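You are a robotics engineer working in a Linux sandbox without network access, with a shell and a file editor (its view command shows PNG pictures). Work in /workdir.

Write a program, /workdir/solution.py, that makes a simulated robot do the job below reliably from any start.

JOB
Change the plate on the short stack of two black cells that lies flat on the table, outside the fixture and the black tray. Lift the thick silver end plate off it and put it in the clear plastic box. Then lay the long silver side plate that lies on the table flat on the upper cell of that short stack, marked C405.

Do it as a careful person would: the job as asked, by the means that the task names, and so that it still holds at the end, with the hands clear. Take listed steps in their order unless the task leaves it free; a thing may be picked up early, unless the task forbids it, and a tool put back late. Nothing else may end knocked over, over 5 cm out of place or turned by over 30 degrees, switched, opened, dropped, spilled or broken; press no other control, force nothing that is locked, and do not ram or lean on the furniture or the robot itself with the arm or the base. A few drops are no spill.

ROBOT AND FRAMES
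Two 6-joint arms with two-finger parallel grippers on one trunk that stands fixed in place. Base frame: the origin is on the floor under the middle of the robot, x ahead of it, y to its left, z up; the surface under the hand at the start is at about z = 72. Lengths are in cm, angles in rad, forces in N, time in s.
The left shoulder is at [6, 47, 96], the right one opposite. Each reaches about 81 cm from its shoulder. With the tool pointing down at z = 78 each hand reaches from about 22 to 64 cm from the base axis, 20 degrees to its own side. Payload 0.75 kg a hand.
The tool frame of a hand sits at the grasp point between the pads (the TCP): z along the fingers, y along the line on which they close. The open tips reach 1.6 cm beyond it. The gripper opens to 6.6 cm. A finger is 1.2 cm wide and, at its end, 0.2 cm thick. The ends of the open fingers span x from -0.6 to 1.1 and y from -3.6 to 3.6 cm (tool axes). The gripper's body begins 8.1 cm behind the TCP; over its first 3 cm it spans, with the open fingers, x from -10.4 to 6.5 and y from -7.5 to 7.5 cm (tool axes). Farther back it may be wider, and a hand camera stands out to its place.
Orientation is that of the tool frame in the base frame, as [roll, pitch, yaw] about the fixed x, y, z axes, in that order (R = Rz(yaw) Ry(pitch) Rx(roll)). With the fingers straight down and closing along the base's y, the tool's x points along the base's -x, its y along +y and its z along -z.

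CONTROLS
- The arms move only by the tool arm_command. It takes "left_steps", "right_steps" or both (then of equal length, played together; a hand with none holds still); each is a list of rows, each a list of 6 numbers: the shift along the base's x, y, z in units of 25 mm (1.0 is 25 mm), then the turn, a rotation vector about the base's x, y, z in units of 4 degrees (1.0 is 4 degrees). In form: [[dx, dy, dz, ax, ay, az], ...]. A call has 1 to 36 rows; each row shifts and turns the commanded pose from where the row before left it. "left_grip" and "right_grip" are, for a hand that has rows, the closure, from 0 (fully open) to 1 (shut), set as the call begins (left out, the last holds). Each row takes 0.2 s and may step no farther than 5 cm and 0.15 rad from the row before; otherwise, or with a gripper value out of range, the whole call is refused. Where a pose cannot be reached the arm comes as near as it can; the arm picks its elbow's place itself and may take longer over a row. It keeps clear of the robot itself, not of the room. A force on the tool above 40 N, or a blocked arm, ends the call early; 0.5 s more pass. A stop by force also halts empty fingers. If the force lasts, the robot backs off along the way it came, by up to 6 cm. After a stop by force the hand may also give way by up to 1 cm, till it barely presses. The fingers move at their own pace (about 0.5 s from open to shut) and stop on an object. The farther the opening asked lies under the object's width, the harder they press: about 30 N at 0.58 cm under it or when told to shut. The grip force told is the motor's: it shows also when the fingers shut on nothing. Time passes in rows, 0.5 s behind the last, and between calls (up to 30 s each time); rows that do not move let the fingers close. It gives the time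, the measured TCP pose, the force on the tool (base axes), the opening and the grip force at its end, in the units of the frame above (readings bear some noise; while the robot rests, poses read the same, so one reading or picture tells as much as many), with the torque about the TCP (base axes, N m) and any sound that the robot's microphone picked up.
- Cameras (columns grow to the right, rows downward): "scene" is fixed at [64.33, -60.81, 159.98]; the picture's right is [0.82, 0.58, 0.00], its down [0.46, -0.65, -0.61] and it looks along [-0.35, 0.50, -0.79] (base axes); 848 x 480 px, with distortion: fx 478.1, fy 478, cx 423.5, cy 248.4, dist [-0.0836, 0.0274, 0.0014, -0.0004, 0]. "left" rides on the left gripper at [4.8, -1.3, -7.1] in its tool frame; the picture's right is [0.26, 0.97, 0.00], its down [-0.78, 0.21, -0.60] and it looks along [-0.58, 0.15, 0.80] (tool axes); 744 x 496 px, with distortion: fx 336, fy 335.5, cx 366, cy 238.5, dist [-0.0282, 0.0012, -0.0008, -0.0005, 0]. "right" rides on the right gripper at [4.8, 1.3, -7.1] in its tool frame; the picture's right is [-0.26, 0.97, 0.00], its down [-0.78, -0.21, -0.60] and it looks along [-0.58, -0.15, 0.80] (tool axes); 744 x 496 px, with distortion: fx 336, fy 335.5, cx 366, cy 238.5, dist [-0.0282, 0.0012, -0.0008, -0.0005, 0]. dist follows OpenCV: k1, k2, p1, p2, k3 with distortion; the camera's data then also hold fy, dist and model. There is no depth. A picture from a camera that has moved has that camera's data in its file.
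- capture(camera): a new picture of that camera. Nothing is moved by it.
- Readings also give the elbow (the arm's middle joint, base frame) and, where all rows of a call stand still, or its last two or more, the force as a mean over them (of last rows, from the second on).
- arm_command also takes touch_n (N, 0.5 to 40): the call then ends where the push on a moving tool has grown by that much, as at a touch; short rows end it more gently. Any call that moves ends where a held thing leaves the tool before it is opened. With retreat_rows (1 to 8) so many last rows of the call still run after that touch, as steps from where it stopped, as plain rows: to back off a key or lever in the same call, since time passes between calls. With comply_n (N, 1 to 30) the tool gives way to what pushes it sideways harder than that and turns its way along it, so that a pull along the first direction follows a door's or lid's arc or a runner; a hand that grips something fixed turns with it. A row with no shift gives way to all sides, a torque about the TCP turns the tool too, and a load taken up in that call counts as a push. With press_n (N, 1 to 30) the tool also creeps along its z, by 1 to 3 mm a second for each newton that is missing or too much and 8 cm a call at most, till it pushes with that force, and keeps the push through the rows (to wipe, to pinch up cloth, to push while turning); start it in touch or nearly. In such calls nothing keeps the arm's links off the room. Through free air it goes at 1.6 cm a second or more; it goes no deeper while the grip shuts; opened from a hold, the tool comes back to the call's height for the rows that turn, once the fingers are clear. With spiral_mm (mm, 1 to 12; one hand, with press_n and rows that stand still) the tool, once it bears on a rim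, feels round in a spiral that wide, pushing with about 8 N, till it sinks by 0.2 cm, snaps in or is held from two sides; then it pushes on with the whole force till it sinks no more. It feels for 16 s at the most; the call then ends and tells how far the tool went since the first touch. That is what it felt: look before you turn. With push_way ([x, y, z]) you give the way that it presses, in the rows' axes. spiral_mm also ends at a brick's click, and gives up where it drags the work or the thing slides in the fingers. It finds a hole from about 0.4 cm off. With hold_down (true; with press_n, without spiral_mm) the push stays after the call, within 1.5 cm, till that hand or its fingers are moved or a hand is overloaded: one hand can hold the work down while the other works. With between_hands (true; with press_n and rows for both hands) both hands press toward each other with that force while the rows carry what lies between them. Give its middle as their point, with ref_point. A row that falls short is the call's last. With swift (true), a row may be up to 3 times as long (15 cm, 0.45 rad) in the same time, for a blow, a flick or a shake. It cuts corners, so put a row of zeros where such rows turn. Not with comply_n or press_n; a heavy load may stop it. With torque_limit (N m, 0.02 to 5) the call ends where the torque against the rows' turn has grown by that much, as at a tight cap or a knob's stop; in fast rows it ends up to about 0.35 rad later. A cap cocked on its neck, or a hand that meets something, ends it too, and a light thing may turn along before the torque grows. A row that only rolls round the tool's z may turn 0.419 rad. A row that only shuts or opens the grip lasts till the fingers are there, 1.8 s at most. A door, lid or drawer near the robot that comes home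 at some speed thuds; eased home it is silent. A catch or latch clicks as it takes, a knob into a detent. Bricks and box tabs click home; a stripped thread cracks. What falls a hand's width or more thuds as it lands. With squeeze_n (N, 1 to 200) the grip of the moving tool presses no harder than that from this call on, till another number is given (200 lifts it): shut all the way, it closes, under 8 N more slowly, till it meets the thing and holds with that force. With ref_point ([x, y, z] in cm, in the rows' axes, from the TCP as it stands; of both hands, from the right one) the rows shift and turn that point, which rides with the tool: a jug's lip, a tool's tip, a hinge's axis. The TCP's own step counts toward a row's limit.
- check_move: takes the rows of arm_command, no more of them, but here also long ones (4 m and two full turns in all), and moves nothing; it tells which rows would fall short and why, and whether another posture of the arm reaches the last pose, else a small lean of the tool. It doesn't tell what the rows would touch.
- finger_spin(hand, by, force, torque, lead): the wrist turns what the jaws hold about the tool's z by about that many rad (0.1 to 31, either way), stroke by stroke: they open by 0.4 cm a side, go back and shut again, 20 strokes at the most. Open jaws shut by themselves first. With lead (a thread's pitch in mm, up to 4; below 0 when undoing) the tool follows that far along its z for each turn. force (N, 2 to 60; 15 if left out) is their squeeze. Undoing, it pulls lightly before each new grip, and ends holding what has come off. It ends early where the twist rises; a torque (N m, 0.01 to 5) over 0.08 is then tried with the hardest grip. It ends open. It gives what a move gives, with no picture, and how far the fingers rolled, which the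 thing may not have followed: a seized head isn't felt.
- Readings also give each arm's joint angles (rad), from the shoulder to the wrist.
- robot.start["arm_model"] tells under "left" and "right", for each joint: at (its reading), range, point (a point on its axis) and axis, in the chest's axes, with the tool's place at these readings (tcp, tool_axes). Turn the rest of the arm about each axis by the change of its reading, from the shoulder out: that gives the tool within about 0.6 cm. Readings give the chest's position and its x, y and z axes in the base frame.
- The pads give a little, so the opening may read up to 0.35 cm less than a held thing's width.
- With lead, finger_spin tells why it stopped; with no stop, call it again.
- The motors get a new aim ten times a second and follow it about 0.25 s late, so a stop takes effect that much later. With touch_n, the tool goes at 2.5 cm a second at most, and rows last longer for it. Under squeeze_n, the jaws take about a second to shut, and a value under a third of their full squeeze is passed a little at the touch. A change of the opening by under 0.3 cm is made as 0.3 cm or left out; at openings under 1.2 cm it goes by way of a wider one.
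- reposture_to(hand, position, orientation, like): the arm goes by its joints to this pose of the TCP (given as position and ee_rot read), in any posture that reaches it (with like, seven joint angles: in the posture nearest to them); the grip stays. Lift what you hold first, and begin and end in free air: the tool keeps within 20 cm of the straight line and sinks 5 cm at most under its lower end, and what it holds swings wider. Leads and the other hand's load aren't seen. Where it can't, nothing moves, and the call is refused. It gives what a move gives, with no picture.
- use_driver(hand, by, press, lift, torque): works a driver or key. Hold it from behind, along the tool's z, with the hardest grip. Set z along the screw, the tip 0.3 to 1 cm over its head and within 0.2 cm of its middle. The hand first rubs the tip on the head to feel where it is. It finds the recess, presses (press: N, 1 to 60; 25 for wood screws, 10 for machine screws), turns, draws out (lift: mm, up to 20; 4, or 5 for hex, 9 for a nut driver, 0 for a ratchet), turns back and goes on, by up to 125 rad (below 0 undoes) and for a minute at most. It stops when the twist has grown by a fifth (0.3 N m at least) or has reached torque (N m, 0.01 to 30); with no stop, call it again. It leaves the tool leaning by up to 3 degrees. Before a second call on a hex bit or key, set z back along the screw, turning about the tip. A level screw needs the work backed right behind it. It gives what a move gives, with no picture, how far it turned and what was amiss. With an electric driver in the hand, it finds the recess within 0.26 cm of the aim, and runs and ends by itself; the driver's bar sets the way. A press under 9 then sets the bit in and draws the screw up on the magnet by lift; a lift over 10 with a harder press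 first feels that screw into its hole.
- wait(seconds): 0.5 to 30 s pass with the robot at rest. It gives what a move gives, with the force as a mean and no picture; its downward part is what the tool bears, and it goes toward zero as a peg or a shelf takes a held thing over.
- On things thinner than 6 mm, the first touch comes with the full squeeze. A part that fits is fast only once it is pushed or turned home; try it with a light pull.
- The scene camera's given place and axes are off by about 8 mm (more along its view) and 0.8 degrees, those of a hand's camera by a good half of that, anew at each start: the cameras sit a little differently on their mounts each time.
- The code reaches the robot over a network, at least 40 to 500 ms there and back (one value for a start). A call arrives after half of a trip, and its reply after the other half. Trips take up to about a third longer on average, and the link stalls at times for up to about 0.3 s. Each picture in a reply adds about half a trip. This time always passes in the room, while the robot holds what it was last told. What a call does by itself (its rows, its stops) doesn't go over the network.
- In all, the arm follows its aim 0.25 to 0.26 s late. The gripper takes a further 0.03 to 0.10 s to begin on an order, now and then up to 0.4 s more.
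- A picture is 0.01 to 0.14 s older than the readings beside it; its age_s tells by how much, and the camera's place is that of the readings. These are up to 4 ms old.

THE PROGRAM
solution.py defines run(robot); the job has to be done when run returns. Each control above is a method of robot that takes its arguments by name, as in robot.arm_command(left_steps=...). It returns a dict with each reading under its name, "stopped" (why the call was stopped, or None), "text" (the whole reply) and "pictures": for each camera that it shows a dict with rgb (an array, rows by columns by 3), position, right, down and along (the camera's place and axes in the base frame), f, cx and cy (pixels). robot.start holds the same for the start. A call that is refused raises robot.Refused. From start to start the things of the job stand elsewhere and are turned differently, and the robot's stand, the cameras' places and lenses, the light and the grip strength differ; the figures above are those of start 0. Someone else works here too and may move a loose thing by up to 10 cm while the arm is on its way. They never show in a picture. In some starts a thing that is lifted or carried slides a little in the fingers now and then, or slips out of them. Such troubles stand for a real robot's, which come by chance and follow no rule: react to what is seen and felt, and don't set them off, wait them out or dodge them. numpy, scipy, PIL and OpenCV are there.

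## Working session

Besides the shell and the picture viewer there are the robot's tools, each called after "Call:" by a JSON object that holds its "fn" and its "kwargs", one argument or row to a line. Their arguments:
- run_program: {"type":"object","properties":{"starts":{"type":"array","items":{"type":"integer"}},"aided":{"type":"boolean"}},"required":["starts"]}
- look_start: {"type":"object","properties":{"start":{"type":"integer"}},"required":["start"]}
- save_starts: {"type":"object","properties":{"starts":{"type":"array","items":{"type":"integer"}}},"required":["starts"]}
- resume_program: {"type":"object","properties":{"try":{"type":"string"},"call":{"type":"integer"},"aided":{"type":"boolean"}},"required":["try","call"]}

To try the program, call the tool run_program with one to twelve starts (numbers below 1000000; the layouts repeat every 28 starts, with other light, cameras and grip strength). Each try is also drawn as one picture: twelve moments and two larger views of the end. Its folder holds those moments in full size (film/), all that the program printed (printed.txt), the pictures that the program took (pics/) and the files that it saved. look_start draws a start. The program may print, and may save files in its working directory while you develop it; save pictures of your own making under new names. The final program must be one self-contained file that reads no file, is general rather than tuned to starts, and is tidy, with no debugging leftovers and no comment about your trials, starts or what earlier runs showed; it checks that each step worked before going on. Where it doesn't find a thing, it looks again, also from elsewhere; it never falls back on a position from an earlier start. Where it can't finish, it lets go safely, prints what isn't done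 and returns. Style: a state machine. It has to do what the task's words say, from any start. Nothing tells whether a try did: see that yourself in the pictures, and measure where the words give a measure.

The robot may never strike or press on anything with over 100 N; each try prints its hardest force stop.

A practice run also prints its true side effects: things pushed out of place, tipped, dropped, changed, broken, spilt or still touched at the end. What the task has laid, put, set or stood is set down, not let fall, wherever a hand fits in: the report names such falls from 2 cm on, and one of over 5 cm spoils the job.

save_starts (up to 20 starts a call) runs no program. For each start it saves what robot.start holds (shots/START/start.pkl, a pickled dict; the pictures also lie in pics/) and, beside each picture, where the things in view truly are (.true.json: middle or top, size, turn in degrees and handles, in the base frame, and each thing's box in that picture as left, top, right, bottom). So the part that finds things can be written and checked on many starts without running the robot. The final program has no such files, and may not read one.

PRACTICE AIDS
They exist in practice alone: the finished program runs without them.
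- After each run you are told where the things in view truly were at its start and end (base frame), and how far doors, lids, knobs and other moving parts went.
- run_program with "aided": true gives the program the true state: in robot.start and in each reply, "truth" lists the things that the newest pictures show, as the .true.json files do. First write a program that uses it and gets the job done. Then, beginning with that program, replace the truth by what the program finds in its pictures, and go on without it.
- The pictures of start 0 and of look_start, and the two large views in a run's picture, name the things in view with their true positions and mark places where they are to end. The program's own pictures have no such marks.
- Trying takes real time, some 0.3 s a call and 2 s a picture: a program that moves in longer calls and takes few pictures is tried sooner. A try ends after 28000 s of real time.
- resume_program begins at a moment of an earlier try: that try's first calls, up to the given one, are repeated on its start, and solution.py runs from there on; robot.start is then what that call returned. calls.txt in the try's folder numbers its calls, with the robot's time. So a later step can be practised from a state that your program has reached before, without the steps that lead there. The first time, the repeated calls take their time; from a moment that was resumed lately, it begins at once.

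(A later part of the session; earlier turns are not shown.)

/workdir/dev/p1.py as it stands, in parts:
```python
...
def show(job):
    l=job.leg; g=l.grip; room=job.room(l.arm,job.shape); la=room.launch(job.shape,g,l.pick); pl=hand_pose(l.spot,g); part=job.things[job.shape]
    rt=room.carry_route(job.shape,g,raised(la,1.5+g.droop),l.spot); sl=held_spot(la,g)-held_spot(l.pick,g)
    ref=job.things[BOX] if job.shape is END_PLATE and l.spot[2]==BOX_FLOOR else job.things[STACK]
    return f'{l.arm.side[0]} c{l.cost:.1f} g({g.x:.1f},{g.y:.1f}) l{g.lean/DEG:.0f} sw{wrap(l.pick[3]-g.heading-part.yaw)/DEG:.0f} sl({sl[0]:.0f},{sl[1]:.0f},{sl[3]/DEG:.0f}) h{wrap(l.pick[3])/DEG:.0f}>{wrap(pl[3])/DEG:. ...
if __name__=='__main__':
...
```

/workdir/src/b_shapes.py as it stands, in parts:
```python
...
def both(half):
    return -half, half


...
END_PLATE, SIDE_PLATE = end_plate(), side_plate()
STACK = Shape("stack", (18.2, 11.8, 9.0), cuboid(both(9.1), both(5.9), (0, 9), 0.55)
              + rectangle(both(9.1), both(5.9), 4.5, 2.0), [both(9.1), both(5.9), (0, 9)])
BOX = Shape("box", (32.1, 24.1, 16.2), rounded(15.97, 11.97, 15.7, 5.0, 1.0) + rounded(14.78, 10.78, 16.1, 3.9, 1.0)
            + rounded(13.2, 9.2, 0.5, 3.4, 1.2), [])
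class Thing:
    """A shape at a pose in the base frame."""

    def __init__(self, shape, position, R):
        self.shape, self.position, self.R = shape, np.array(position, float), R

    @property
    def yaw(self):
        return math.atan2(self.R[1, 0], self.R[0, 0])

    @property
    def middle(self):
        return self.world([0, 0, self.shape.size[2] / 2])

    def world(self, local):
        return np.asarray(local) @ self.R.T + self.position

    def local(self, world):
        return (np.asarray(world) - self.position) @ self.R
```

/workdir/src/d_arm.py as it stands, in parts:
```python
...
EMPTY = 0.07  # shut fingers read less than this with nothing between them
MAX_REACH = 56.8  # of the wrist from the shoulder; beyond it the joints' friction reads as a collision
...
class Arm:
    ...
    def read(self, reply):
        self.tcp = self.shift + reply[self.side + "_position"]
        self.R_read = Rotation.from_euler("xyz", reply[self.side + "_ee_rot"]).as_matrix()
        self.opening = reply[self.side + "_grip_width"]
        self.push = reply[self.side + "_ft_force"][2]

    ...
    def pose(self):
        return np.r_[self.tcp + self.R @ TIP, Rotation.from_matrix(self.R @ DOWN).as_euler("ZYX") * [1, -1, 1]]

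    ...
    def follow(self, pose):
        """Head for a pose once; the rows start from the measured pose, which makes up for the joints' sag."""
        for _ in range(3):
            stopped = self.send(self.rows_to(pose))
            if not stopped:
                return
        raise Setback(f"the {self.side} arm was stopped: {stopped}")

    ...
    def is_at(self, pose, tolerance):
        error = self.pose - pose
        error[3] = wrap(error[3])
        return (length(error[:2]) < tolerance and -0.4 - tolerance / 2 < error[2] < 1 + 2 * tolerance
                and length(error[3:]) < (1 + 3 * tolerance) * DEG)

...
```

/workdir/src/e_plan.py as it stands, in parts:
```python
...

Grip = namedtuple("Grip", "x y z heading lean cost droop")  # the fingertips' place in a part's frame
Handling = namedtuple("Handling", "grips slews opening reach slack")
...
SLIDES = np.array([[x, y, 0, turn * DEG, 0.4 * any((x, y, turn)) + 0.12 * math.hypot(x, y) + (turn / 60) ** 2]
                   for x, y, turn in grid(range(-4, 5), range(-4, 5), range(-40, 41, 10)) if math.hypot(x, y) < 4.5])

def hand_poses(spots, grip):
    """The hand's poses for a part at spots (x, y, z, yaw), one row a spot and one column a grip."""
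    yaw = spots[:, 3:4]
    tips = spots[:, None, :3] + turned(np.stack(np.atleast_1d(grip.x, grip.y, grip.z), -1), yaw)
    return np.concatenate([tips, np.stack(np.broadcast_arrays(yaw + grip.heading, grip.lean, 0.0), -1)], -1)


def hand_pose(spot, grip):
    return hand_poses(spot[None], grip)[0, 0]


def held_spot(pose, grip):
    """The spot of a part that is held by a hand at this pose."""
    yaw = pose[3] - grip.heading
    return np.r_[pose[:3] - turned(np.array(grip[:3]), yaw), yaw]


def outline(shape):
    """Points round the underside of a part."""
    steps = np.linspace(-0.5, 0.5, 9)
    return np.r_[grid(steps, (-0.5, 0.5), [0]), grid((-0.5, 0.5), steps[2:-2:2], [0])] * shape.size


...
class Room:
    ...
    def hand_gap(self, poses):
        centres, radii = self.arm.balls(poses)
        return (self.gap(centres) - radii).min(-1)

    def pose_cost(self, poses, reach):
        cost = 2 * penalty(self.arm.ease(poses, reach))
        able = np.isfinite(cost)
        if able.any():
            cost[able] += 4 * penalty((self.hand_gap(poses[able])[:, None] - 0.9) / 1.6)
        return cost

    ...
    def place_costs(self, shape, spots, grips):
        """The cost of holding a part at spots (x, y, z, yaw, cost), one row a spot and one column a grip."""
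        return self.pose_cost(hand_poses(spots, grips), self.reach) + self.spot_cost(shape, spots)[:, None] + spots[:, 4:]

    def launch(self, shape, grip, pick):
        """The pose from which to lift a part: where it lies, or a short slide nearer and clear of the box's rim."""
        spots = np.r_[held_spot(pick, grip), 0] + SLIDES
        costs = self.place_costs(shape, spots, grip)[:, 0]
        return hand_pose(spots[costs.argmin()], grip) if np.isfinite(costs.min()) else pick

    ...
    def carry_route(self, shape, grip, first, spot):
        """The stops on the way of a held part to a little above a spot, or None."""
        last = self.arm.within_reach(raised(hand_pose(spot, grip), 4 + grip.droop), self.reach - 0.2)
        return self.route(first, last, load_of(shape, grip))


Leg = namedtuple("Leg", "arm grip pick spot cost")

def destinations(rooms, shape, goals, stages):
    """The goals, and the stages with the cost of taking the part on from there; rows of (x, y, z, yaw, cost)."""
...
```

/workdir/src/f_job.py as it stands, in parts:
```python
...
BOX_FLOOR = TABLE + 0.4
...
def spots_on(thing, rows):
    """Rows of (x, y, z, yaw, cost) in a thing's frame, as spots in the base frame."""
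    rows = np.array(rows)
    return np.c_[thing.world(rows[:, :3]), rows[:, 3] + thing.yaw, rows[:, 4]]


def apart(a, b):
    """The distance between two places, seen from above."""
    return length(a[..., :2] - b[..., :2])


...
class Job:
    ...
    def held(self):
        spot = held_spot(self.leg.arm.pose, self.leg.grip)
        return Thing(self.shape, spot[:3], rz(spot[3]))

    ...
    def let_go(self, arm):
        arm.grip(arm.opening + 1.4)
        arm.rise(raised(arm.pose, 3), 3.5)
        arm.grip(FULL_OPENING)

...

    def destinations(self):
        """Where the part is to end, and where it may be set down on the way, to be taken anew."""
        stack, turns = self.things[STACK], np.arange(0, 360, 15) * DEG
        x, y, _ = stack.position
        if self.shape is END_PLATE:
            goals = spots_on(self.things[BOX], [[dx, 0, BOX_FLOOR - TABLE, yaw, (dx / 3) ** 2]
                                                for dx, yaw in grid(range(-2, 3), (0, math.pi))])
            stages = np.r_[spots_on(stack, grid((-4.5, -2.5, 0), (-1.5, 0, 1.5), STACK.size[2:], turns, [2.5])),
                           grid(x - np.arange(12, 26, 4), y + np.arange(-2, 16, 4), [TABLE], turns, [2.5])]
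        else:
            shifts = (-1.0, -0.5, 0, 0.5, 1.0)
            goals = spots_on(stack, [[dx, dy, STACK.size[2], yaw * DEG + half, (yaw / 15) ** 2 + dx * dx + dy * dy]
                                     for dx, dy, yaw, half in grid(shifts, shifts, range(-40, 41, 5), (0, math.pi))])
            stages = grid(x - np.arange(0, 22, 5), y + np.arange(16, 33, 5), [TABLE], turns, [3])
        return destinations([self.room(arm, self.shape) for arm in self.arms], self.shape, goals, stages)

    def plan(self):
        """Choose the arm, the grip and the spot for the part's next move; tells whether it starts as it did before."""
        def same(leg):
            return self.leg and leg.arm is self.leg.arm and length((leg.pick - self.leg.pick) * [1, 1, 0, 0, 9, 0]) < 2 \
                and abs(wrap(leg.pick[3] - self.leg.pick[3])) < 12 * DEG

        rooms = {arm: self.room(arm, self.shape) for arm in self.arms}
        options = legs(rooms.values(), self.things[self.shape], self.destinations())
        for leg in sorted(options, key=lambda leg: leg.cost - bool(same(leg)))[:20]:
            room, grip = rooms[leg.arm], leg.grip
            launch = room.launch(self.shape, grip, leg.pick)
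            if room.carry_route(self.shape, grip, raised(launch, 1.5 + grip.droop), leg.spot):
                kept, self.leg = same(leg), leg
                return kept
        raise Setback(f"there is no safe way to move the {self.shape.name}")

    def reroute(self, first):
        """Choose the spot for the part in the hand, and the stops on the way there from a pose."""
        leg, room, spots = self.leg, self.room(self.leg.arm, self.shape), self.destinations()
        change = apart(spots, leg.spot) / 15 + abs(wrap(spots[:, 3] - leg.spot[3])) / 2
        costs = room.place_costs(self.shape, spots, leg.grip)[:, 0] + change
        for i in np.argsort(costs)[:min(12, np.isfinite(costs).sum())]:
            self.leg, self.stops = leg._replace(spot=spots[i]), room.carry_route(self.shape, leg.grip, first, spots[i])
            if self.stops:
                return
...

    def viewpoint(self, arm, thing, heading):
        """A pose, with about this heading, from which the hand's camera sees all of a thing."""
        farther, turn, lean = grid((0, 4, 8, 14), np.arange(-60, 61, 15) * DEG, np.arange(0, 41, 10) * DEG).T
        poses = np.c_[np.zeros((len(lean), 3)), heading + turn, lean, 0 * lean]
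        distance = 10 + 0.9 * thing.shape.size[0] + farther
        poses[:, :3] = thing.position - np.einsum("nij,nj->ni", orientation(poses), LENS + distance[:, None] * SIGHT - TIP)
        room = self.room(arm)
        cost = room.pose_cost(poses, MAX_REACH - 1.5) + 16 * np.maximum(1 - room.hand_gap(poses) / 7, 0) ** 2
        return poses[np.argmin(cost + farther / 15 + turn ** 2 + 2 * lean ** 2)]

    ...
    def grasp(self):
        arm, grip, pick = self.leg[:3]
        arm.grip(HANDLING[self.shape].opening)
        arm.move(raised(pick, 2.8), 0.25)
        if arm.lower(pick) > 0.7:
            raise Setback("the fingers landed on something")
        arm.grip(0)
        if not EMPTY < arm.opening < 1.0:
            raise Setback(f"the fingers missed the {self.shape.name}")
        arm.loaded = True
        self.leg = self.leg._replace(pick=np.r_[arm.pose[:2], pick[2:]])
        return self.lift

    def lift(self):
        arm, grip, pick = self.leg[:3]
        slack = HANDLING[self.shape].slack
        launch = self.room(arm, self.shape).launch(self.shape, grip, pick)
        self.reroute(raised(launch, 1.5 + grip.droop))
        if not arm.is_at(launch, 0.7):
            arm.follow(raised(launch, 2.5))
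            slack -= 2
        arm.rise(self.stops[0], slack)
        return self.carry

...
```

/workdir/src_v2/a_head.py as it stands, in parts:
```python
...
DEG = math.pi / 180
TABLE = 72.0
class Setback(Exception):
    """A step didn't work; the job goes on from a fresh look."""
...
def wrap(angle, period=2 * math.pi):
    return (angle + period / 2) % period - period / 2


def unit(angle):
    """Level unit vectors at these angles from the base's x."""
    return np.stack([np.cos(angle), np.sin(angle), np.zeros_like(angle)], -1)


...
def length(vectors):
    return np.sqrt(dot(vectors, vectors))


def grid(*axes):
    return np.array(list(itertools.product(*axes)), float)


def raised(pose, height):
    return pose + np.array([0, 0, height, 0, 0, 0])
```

View /workdir/view/a.png

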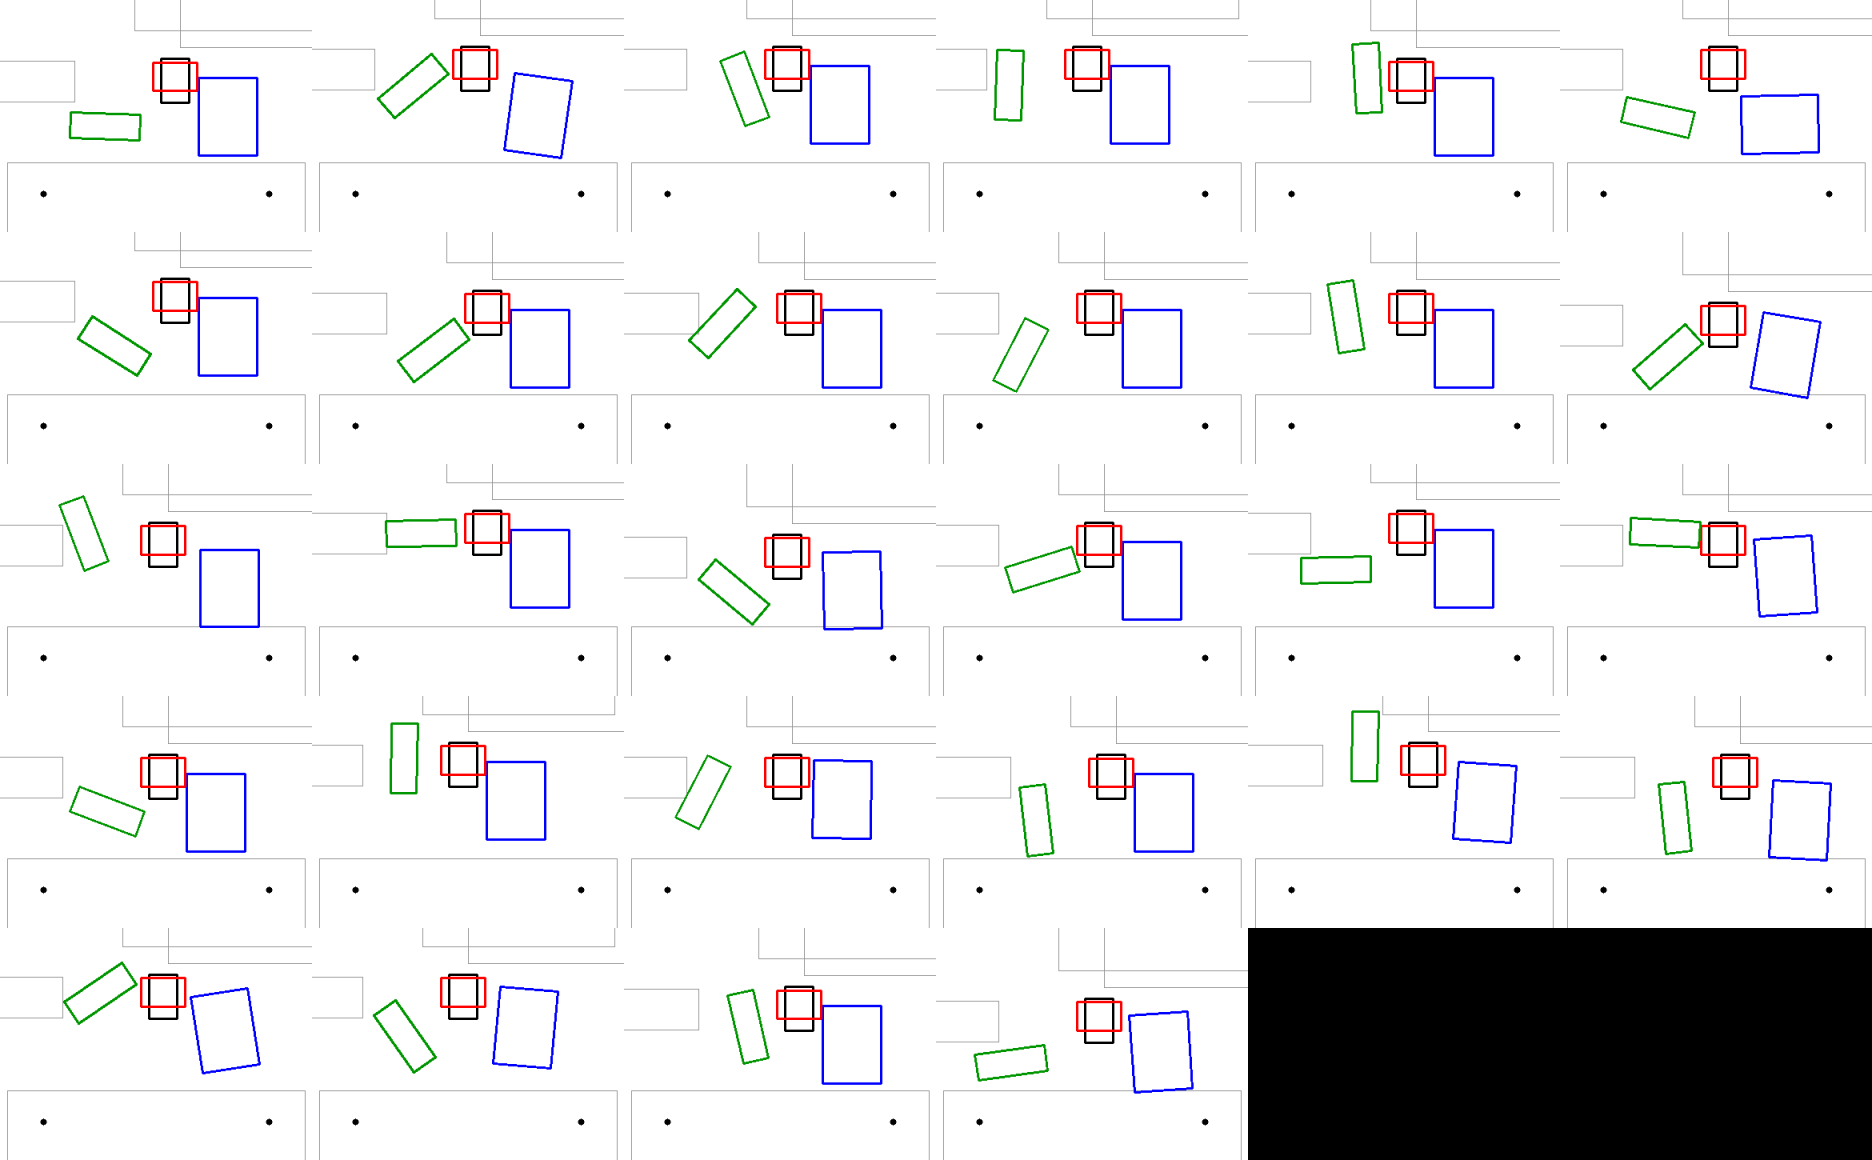

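```bash
cd /workdir; python3 - <<'EOF'
def sub(path,a,b):
    s=open(path).read(); assert s.count(a)==1,(path,a,s.count(a)); open(path,'w').write(s.replace(a,b))
def between(path,a,b,new):
    s=open(path).read(); i=s.index(a); j=s.index(b,i) if b else len(s); open(path,'w').write(s[:i]+new+s[j:])
E='src/e_plan.py'; F='src/f_job.py'
between(E,'Grip = namedtuple','def hand_poses','''Grip = namedtuple("Grip", "x y z heading lean width cost droop")  # the fingertips' place is in the part's frame


def rib_grips(pinches, leans):
    """The end plate's grips at pinches (x, y, direction, width) beside the middle of a pocket, from either way."""
    grips = []
    for (x, y, direction, width), half, lean in itertools.product(pinches, (0, math.pi), leans):
        ahead = 0.75 * math.tan((lean + 18) * DEG) - 0.35  # centres the leaning fingers in the pocket
        tips = [x, y, 0.5] + ahead * unit(direction + half)
        grips.append(Grip(*tips, direction + half, lean * DEG, width, (lean / 45) ** 4, 0))
    return Grip(*np.array(grips).T)


def flange_grips():
    """The side plate's grips: either flange, at its middle or a little short of it."""
    grips = [Grip(way * (0.4 - short), y, 0.15, (1 - way) * math.pi / 2, lean * DEG, 0.16,
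                  (lean / 60) ** 4 + (short / 3) ** 2, 0.5 + short / 2)
             for y, way, lean, short in grid(both(5.3), (1, -1), (0, 15, 25, 35, 40, 45), (0, 2, 3, 4))]
    return Grip(*np.array(grips).T)


MIDDLE_RIB = [(0, 0, 0, 0.6)]
OUTER_RIBS = ([(x, y, 0, 0.6) for x, y in grid((-5.15, 0, 5.15), both(5.57))]
              + [(x, y, math.pi / 2, 1.55) for x, y in grid(both(8.3), both(2.8))])

# carry: grips that balance the part; draw: grips that reach farther but can only shift it where it lies;
# slews: turns of the part that the closing fingers take up; reach: the wrist's limit under this load;
# slack: how far the soft joints give before the part leaves its support
Handling = namedtuple("Handling", "carry draw slews reach slack")
HANDLING = {END_PLATE: Handling(rib_grips(MIDDLE_RIB, range(5, 40, 5)), rib_grips(OUTER_RIBS, range(10, 45, 5)),
                                np.arange(-20, 21, 5) * DEG, 54.5, 5.0),
            SIDE_PLATE: Handling(flange_grips(), None, np.zeros(1), 56.5, 3.5)}


def slides(part, radius):
    """Spots (x, y, z, yaw, cost) to which a part at a spot could be shifted without lifting it."""
    steps = range(-int(radius), int(radius) + 1)
    return np.r_[part, 0] + [[x, y, 0, turn * DEG, 0.4 * any((x, y, turn)) + (x * x + y * y) / 30 + (turn / 60) ** 2]
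                             for x, y, turn in grid(steps, steps, range(-50, 51, 10)) if math.hypot(x, y) < radius]


''')
sub(E,"spots = np.r_[held_spot(pick, grip), 0] + SLIDES","spots = slides(held_spot(pick, grip), 4.3)")
between(E,'Leg = namedtuple',None,'''Leg = namedtuple("Leg", "arm grip pick spot cost carried")


def onward(rooms, shape, stages, goals):
    """Those stages from which a part can be taken on to a goal, with the cost of that added."""
    grips, costs = HANDLING[shape].carry, np.inf
    for room in rooms:
        finish = room.place_costs(shape, goals, grips).min(0) + grips.cost
        costs = np.minimum(costs, (room.pose_cost(hand_poses(stages, grips), MAX_REACH - 0.5) + finish).min(1))
    return np.c_[stages[:, :4], stages[:, 4] + costs][np.isfinite(costs)]


def legs(rooms, part, spots, carried):
    """Ways to take hold of a part and to carry it, or else to draw it, to one of the spots."""
    handling, found = HANDLING[part.shape], []
    grips = handling.carry if carried else handling.draw
    for room in rooms:
        picks = hand_poses(part.spot[None], grips) + handling.slews[:, None, None] * np.eye(6)[3]
        costs = room.pose_cost(picks, MAX_REACH) + (handling.slews[:, None] / (16 * DEG)) ** 2 + grips.cost
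        able = np.flatnonzero(np.isfinite(costs.min(0)))
        totals = costs.min(0)[able] + room.place_costs(part.shape, spots, Grip(*np.array(grips)[:, able]))
        for g, total in zip(able, totals.T):
            grip, pick = Grip(*np.array(grips)[:, g]), picks[costs[:, g].argmin(), g]
            found += [Leg(room.arm, grip, pick, spots[s], total[s], carried)
                      for s in np.argsort(total)[:3] if np.isfinite(total[s])]
    return found

''')
sub('src/b_shapes.py','''    @property
    def middle(self):''','''    @property
    def spot(self):
        return np.r_[self.position, self.yaw]

    @property
    def middle(self):''')
between(F,'    def destinations(self):','    def viewpoint(','''    def destinations(self):
        """Where the part is to end, and where on the table it may be set down on the way, to be taken anew."""
        stack, shifts = self.things[STACK], (-1.0, -0.5, 0, 0.5, 1.0)
        if self.shape is END_PLATE:
            goals = spots_on(self.things[BOX], [[x, 0, BOX_FLOOR - TABLE, yaw, (x / 3) ** 2]
                                                for x, yaw in grid(range(-2, 3), (0, math.pi))])
        else:
            goals = spots_on(stack, [[x, y, STACK.size[2], yaw * DEG + half, (yaw / 15) ** 2 + x * x + y * y]
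                                     for x, y, yaw, half in grid(shifts, shifts, range(-40, 41, 5), (0, math.pi))])
        stages = grid(range(30, 59, 4), range(-8, 33, 4), [TABLE], np.arange(0, 360, 15) * DEG, [3])
        return goals, onward(self.rooms(), self.shape, stages, goals)

    def rooms(self):
        return [self.room(arm, self.shape) for arm in self.arms]

    def options(self):
        """The legs that could come next."""
        part, rooms = self.things[self.shape], self.rooms()
        goals, stages = self.destinations()
        options = legs(rooms, part, np.r_[goals, stages], True)
        if HANDLING[self.shape].draw:
            options += legs(rooms, part, onward(rooms, self.shape, slides(part.spot, 6.5) + [0, 0, 0, 0, 1], goals), False)
        return options

    def plan(self):
        """Choose the arm, the grip and the spot for the part's next move; tells whether it starts as it did before."""
        def same(leg):
            return self.leg and leg.arm is self.leg.arm and length((leg.pick - self.leg.pick) * [1, 1, 0, 0, 9, 0]) < 2 \\
                and abs(wrap(leg.pick[3] - self.leg.pick[3])) < 12 * DEG

        for leg in sorted(self.options(), key=lambda leg: leg.cost - bool(same(leg)))[:25]:
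            room, grip = self.room(leg.arm, self.shape), leg.grip
            if not leg.carried or room.carry_route(self.shape, grip, lifted(room.launch(self.shape, grip, leg.pick), grip), leg.spot):
                kept, self.leg = same(leg), leg
                return kept
        raise Setback(f"there is no safe way to move the {self.shape.name}")

    def reroute(self, first):
        """Choose the spot for the part in the hand, and the stops on the way there from a pose."""
        leg, room, spots = self.leg, self.room(self.leg.arm, self.shape), np.concatenate(self.destinations())
        change = apart(spots, leg.spot) / 15 + abs(wrap(spots[:, 3] - leg.spot[3])) / 2
        costs = room.place_costs(self.shape, spots, leg.grip)[:, 0] + change
        for i in np.argsort(costs)[:min(12, np.isfinite(costs).sum())]:
            self.leg, self.stops = leg._replace(spot=spots[i]), room.carry_route(self.shape, leg.grip, first, spots[i])
            if self.stops:
                return
        raise Setback(f"there is no clear way for the {self.shape.name}")

''')
sub(E,'def outline(shape):','''def lifted(pose, grip):
    """The pose at which a held part has just left its support."""
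    return raised(pose, 1.5 + grip.droop)


def outline(shape):''')
sub(F,"raised(launch, 1.5 + grip.droop))\n        if not","lifted(launch, grip))\n        if not")
sub(F,"arm.grip(HANDLING[self.shape].opening)","arm.grip(grip.width + 3)")
sub(F,"if not EMPTY < arm.opening < 1.0:","if not max(EMPTY, grip.width - 0.4) < arm.opening < grip.width + 0.4:")
sub(F,'''        return self.lift

''','''        return self.lift if self.leg.carried else self.draw

    def draw(self):
        """Shift a part that lies out of reach for lifting to where it can be lifted."""
        arm, place = self.leg.arm, hand_pose(self.leg.spot, self.leg.grip)
        arm.follow(raised(place, 1.5))
        if not arm.is_at(place, 1):
            arm.follow(place)
        self.things[self.shape] = self.held()
        self.let_go(arm)
        return self.survey

''')
sub('dev/p1.py',"la=room.launch(job.shape,g,l.pick); pl=hand_pose(l.spot,g)","pl=hand_pose(l.spot,g); la=room.launch(job.shape,g,l.pick) if l.carried else pl")
sub('dev/p1.py',"rt=room.carry_route(job.shape,g,raised(la,1.5+g.droop),l.spot);","rt=room.carry_route(job.shape,g,raised(la,1.5+g.droop),l.spot) if l.carried else [pl];")
sub('dev/p1.py',"gap{room.hand_gap(pl):.1f}","gap{room.hand_gap(np.array([l.pick,pl]))}")
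EOF
python3 dev/p1.py end_plate 0 1 2 3 4 5 6 11 12 13 16 17 20 22 23 24 25; python3 dev/p1.py side_plate
```

```text
 0 [53. -8.] | r c2.8 g(-0.5,0.0) l30 sw-10 sl(-2,2,-20) h80>0 b[0.  0.  0.4] gap[1.9 2.4] r[55.7 53.4 28.5] z95 0.8s
 1 [58. -3.] | r c5.3 g(4.7,-5.6) l30 sw-15 sl(-7,-0,-25) h75>50 s[-4.2 -2.   9. ] gap[2.1 3.1] r[54.6 48.6 48.6] z82 | r c0.4 g(-0.5,0.0) l30 sw0 sl(-1,0,-10) h50>172 b[0.  0.  0.4] gap[3.  2.4] r[54.4 53.5 45.2] z95 1.1s
 2 [58. -3.] | l c9.6 g(-8.3,-1.9) l40 sw-10 sl(-5,2,-30) h-10>-40 s[-4.2  2.   9. ] gap[2.8 3.5] r[55.4 52.5 52.5] z82 | r c2.4 g(-0.6,0.0) l35 sw0 sl(-2,0,-10) h50>-180 b[-2.   0.   0.4] gap[2.9 2.2] r[55.5 54.1 51.2] z95 1.0s
 3 [58.  2.] NONE 0.2s
 4 [53. -3.] | l c4.3 g(-8.3,-2.2) l35 sw-5 sl(-4,2,-15) h-5>-20 s[-3.2  2.   9. ] gap[2.9 3.5] r[53.9 49.1 49.1] z82 | r c0.7 g(-0.5,0.0) l30 sw-5 sl(-2,0,-30) h65>-180 b[0.  0.  0.4] gap[3.  2.4] r[54.8 53.1 47.2] z95 1.1s
 5 [58. -3.] | r c6.2 g(-0.9,-5.6) l40 sw-15 sl(-5,-1,-25) h75>50 s[-3.2 -2.   9. ] gap[2.8 2.6] r[55.2 51.5 51.5] z82 | r c1.5 g(-0.6,0.0) l35 sw0 sl(0,0,0) h50>-89 b[ 0.  -2.   0.4] gap[2.5 2.2] r[53.7 53.7 41.3] z95 1.7s
 6 [58. -8.] | r c8.8 g(-6.0,-5.6) l40 sw-15 sl(-4,3,-5) h75>70 s[-4.2  2.   9. ] gap[2.8 2.9] r[55.3 54.1 54.1] z82 | r c1.4 g(-0.5,0.0) l30 sw-5 sl(-1,0,-40) h65>-180 b[0.  0.  0.4] gap[3.  2.4] r[54.6 53.3 49.7] z95 1.1s
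11 [48. -3.] | r c0.8 g(-0.5,0.0) l30 sw-10 sl(-1,-1,-20) h80>-10 b[0.  0.  0.4] gap[3.  2.4] r[54.7 51.7 28.3] z95 1.0s
12 [53. -3.] | r c2.8 g(4.9,-5.6) l20 sw0 sl(-2,-2,-30) h90>60 s[-0.2 -2.   9. ] gap[2.6 3.2] r[54.5 50.7 50.7] z82 | r c0.6 g(-0.5,0.0) l30 sw0 sl(-2,0,-10) h60>0 b[0.  0.  0.4] gap[3.  2.4] r[54.1 52.2 25.6] z95 1.3s
13 [58. -8.] | r c8.8 g(-6.0,-5.6) l40 sw-15 sl(-4,3,-5) h75>70 s[-4.2  2.   9. ] gap[2.8 2.9] r[55.3 54.1 54.1] z82 | r c1.4 g(-0.5,0.0) l30 sw-5 sl(-1,0,-40) h65>-180 b[0.  0.  0.4] gap[3.  2.4] r[54.6 53.3 49.7] z95 1.1s
16 [58. -3.] | l c9.6 g(-8.3,-1.9) l40 sw-10 sl(-5,2,-30) h-10>-40 s[-4.2  2.   9. ] gap[2.8 3.5] r[55.4 52.4 52.4] z82 | r c2.4 g(-0.6,0.0) l35 sw0 sl(-2,0,-10) h50>-180 b[-2.   0.   0.4] gap[2.9 2.2] r[55.6 54.1 51.2] z95 1.0s
17 [53. -3.] | r c4.3 g(-0.6,-5.6) l35 sw-5 sl(-3,-1,-15) h85>70 s[-1.2 -1.   9. ] gap[2.9 2.9] r[53.8 50.7 50.7] z82 | r c1.7 g(-0.5,0.0) l30 sw-5 sl(-3,1,-20) h65>-176 b[0.  0.  0.4] gap[3.  2.4] r[54.3 52.1 47.6] z95 1.1s
20 [53. -3.] | l c4.1 g(-8.3,-2.2) l35 sw-5 sl(-5,2,-15) h-5>-20 s[-4.2  2.   9. ] gap[2.9 3.5] r[53.8 48.4 48.4] z82 | r c0.5 g(-0.5,0.0) l30 sw0 sl(-1,0,-30) h70>179 b[0.  0.  0.4] gap[3.  2.4] r[54.4 52.9 51.6] z95 1.2s
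22 [58. -8.] | r c4.6 g(-0.6,-5.6) l35 sw-10 sl(-4,-0,-20) h80>60 s[-2.2 -1.   9. ] gap[2.9 2.9] r[54.2 50.5 50.5] z82 | r c1.5 g(-0.5,0.0) l30 sw0 sl(-2,0,-20) h60>176 b[0.  0.  0.4] gap[3.  2.4] r[54.2 51.7 47.8] z95 1.2s
23 [53. -8.] | r c2.1 g(-0.5,0.0) l30 sw-10 sl(-2,-1,-20) h80>-3 b[ 1.  -0.1  0.4] gap[3.  2.5] r[55.8 51.6 24.2] z95 0.9s
24 [58. -3.] | l c9.0 g(-8.3,-1.9) l40 sw-10 sl(-5,1,-20) h-10>-30 s[-4.2  1.   9. ] gap[2.8 3.1] r[55.4 51.9 51.9] z82 | r c3.8 g(-0.6,0.0) l35 sw-5 sl(-1,-1,-20) h55>15 s[-24.   3.   0.] gap[2.9 2.9] r[55.1 53.5 47.8] z87 | r c0.0 g(-0.0,0.0) l10 sw0 sl(0,0,0) h15>9 b[0.  0.  0.4] gap[3.2 2.7] r[52.8 52.8 39.3] z95 3.2s
25 [58.  2.] | l c8.3 g(-8.3,-1.9) l40 sw0 sl(-6,-2,-40) h0>-40 s[-4.2 -2.   9. ] gap[2.8 2.8] r[53.4 51.8 51.8] z82 | r c2.9 g(-0.6,0.0) l35 sw0 sl(-2,-1,-10) h50>-5 b[ 2.  -0.2  0.4] gap[2.9 2.2] r[56.2 54.1 38.7] z95 1.0s
 0 [53. -8.] | l c3.3 g(1.6,-5.3) l45 sw0 sl(0,0,0) h-92>-15 s[-0.5  0.5  9. ] gap[2.3 2.3] r[36.2 36.2 55.5] z93 3.7s
 1 [58. -3.] | l c3.6 g(-0.4,5.3) l0 sw0 sl(0,0,0) h-50>-150 s[-20.  15.   0.] gap[2.8 2.8] r[50.4 50.4 42. ] z86 | r c0.6 g(0.4,-5.3) l45 sw0 sl(2,0,0) h30>0 s[0. 0. 9.] gap[2.3 2.3] r[52.9 53.8 54.1] z86 5.6s
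 2 [58. -3.] | l c2.5 g(-1.6,5.3) l45 sw0 sl(0,0,0) h21>-10 s[-0.5  0.5  9. ] gap[2.3 2.3] r[43.2 43.2 55.2] z87 2.4s
 3 [58.  2.] | l c3.7 g(-0.4,5.3) l0 sw0 sl(0,0,0) h-2>90 s[-24.  18.   0.] gap[2.8 2.8] r[49.8 49.8 42.1] z81 | l c0.7 g(0.4,5.3) l45 sw0 sl(0,0,0) h-90>-5 s[0. 0. 9.] gap[2.3 2.3] r[36.5 36.5 54.3] z95 5.8s
 4 [53. -3.] | l c1.0 g(0.4,5.3) l45 sw0 sl(0,0,0) h3>-5 s[0. 0. 9.] gap[2.3 2.3] r[44.  44.  54.8] z88 2.3s
 5 [58. -3.] | l c2.5 g(1.6,-5.3) l45 sw0 sl(0,0,0) h77>-10 s[-0.5  0.5  9. ] gap[2.3 2.3] r[44.5 44.5 55.2] z89 3.1s
 6 [58. -8.] | l c4.8 g(0.4,-5.3) l0 sw0 sl(0,0,0) h-122>-75 s[-24.  16.   0.] gap[2.8 2.7] r[39.7 39.7 47.7] z79 | r c1.8 g(1.6,-5.3) l45 sw0 sl(0,0,0) h105>10 s[0. 0. 9.] gap[2.3 2.3] r[47.3 47.3 54.3] z87 6.0s
 7 [53. -8.] | l c3.8 g(-0.4,-5.3) l0 sw0 sl(0,0,0) h-53>-60 s[-19.  20.   0.] gap[2.8 2.8] r[47.5 47.5 47.2] z77 | r c0.6 g(0.4,5.3) l45 sw0 sl(1,1,-10) h120>5 s[0. 0. 9.] gap[2.3 2.3] r[54.2 53.9 53.9] z86 5.2s
 8 [53. -8.] | l c3.8 g(-0.4,5.3) l0 sw0 sl(0,-1,20) h-43>-60 s[-19.  20.   0.] gap[2.8 2.8] r[48.7 51.1 45.7] z77 | r c0.6 g(0.4,5.3) l45 sw0 sl(1,1,-10) h120>5 s[0. 0. 9.] gap[2.3 2.3] r[54.2 53.9 53.9] z86 5.0s
 9 [53. -3.] | l c3.9 g(-0.4,5.3) l0 sw0 sl(2,0,0) h-27>-165 s[ 5. 27.  0.] gap[2.8 2.8] r[36.2 37.8 52.7] z89 | l c0.9 g(0.4,5.3) l45 sw0 sl(0,0,0) h15>-5 s[0. 0. 9.] gap[2.3 2.3] r[43.5 43.5 54.8] z101 5.3s
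10 [53. -3.] | l c0.9 g(-0.4,-5.3) l45 sw0 sl(0,0,0) h9>-5 s[0. 0. 9.] gap[2.3 2.3] r[37.1 37.1 54.8] z88 2.8s
11 [48. -3.] | l c2.0 g(0.4,5.3) l35 sw0 sl(0,1,-20) h-49>-5 s[0. 0. 9.] gap[2.6 2.6] r[29.9 33.  53.9] z88 2.6s
12 [53. -3.] | l c3.6 g(-0.4,5.3) l25 sw0 sl(0,0,-10) h21>-150 s[-15.  15.   0.] gap[2.8 2.8] r[52.7 51.1 45. ] z89 | r c0.6 g(-1.6,-5.3) l35 sw0 sl(2,-1,-10) h30>0 s[0. 0. 9.] gap[2.6 2.6] r[53.4 54.1 51.5] z89 6.0s
13 [58. -8.] | l c4.8 g(0.4,5.3) l0 sw0 sl(-1,-3,0) h91>-75 s[-24.  16.   0.] gap[2.8 2.8] r[53.4 54.1 51.4] z86 | r c1.8 g(1.6,-5.3) l45 sw0 sl(0,0,0) h105>10 s[0. 0. 9.] gap[2.3 2.3] r[47.3 47.3 54.3] z87 5.5s
14 [48. -3.] | l c0.2 g(-0.4,-5.3) l40 sw0 sl(1,0,10) h-130>0 s[0. 0. 9.] gap[2.4 2.4] r[45.6 44.4 53.5] z88 3.4s
15 [53. -3.] | l c0.9 g(0.4,5.3) l45 sw0 sl(0,0,0) h-73>-5 s[0. 0. 9.] gap[2.3 2.3] r[40.  40.  54.8] z95 3.3s
16 [58. -3.] | l c2.5 g(-1.6,5.3) l45 sw0 sl(0,0,10) h91>-10 s[-0.5  0.5  9. ] gap[2.3 2.3] r[47.7 50.1 55.2] z89 3.0s
17 [53. -3.] | l c4.0 g(0.4,5.3) l0 sw0 sl(0,0,0) h87>-90 s[-23.  15.   0.] gap[2.8 2.8] r[52.6 52.6 46.7] z89 | l c1.0 g(0.4,5.3) l45 sw0 sl(0,0,0) h-90>-5 s[0. 0. 9.] gap[2.3 2.3] r[36.8 36.8 54.8] z95 5.5s
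18 [53. -3.] | l c0.9 g(-0.4,-5.3) l45 sw0 sl(0,0,0) h69>-5 s[0. 0. 9.] gap[2.3 2.3] r[45.  45.  54.8] z88 3.8s
19 [58.  2.] | l c1.9 g(1.6,-5.3) l45 sw0 sl(0,0,10) h-1>0 s[0. 0. 9.] gap[2.3 2.3] r[42.1 42.5 53.5] z89 2.3s
20 [53. -3.] | l c3.9 g(0.4,-5.3) l0 sw0 sl(0,-2,20) h-27>-165 s[ 1. 27.  0.] gap[2.8 2.8] r[44.3 47.  48.9] z89 | l c0.9 g(-0.4,-5.3) l45 sw0 sl(0,0,0) h15>-5 s[0. 0. 9.] gap[2.3 2.3] r[40.1 40.1 54.8] z88 5.5s
21 [53. -8.] | l c3.3 g(1.6,-5.3) l45 sw0 sl(2,1,0) h-173>-15 s[-0.5  0.5  9. ] gap[2.3 2.3] r[53.6 54.8 55.5] z89 3.1s
22 [58. -8.] | l c3.7 g(0.4,5.3) l40 sw0 sl(-1,0,10) h-1>30 s[-20.  16.   0.] gap[2.4 2.4] r[53.7 53.3 45.2] z79 | r c0.5 g(0.4,-5.3) l35 sw0 sl(0,0,0) h30>-5 s[0.  0.5 9. ] gap[2.6 2.6] r[51.6 51.6 53.6] z88 5.4s
23 [53. -8.] | l c3.1 g(0.4,-5.3) l0 sw0 sl(1,0,0) h-174>90 s[-23.  16.   0.] gap[2.7 2.8] r[37.5 38.2 47.8] z89 | r c0.1 g(0.4,-5.3) l35 sw0 sl(0,0,0) h90>0 s[0. 0. 9.] gap[2.6 2.6] r[53.  53.  49.2] z88 6.2s
24 [58. -3.] | l c3.9 g(0.4,5.3) l45 sw0 sl(0,-2,0) h-56>-15 s[-0.5  0.5  9. ] gap[2.3 2.3] r[51.4 51.8 56.5] z86 2.7s
25 [58.  2.] | l c0.7 g(-0.4,-5.3) l45 sw0 sl(0,0,0) h-145>-5 s[0. 0. 9.] gap[2.3 2.3] r[53.5 53.5 54.3] z95 3.7s
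26 [53. -8.] | l c3.2 g(-2.6,5.3) l45 sw0 sl(0,0,0) h13>-15 s[0.  0.5 9. ] gap[2.3 2.3] r[39.7 39.7 55. ] z89 2.7s
27 [48. -3.] | l c3.2 g(0.4,5.3) l0 sw0 sl(0,0,0) h-82>45 s[10. 27.  0.] gap[2.5 2.8] r[33.  33.  52.5] z79 | l c0.2 g(0.4,5.3) l40 sw0 sl(0,0,0) h45>0 s[0. 0. 9.] gap[2.4 2.4] r[48.8 48.8 53.4] z88 5.5s
```

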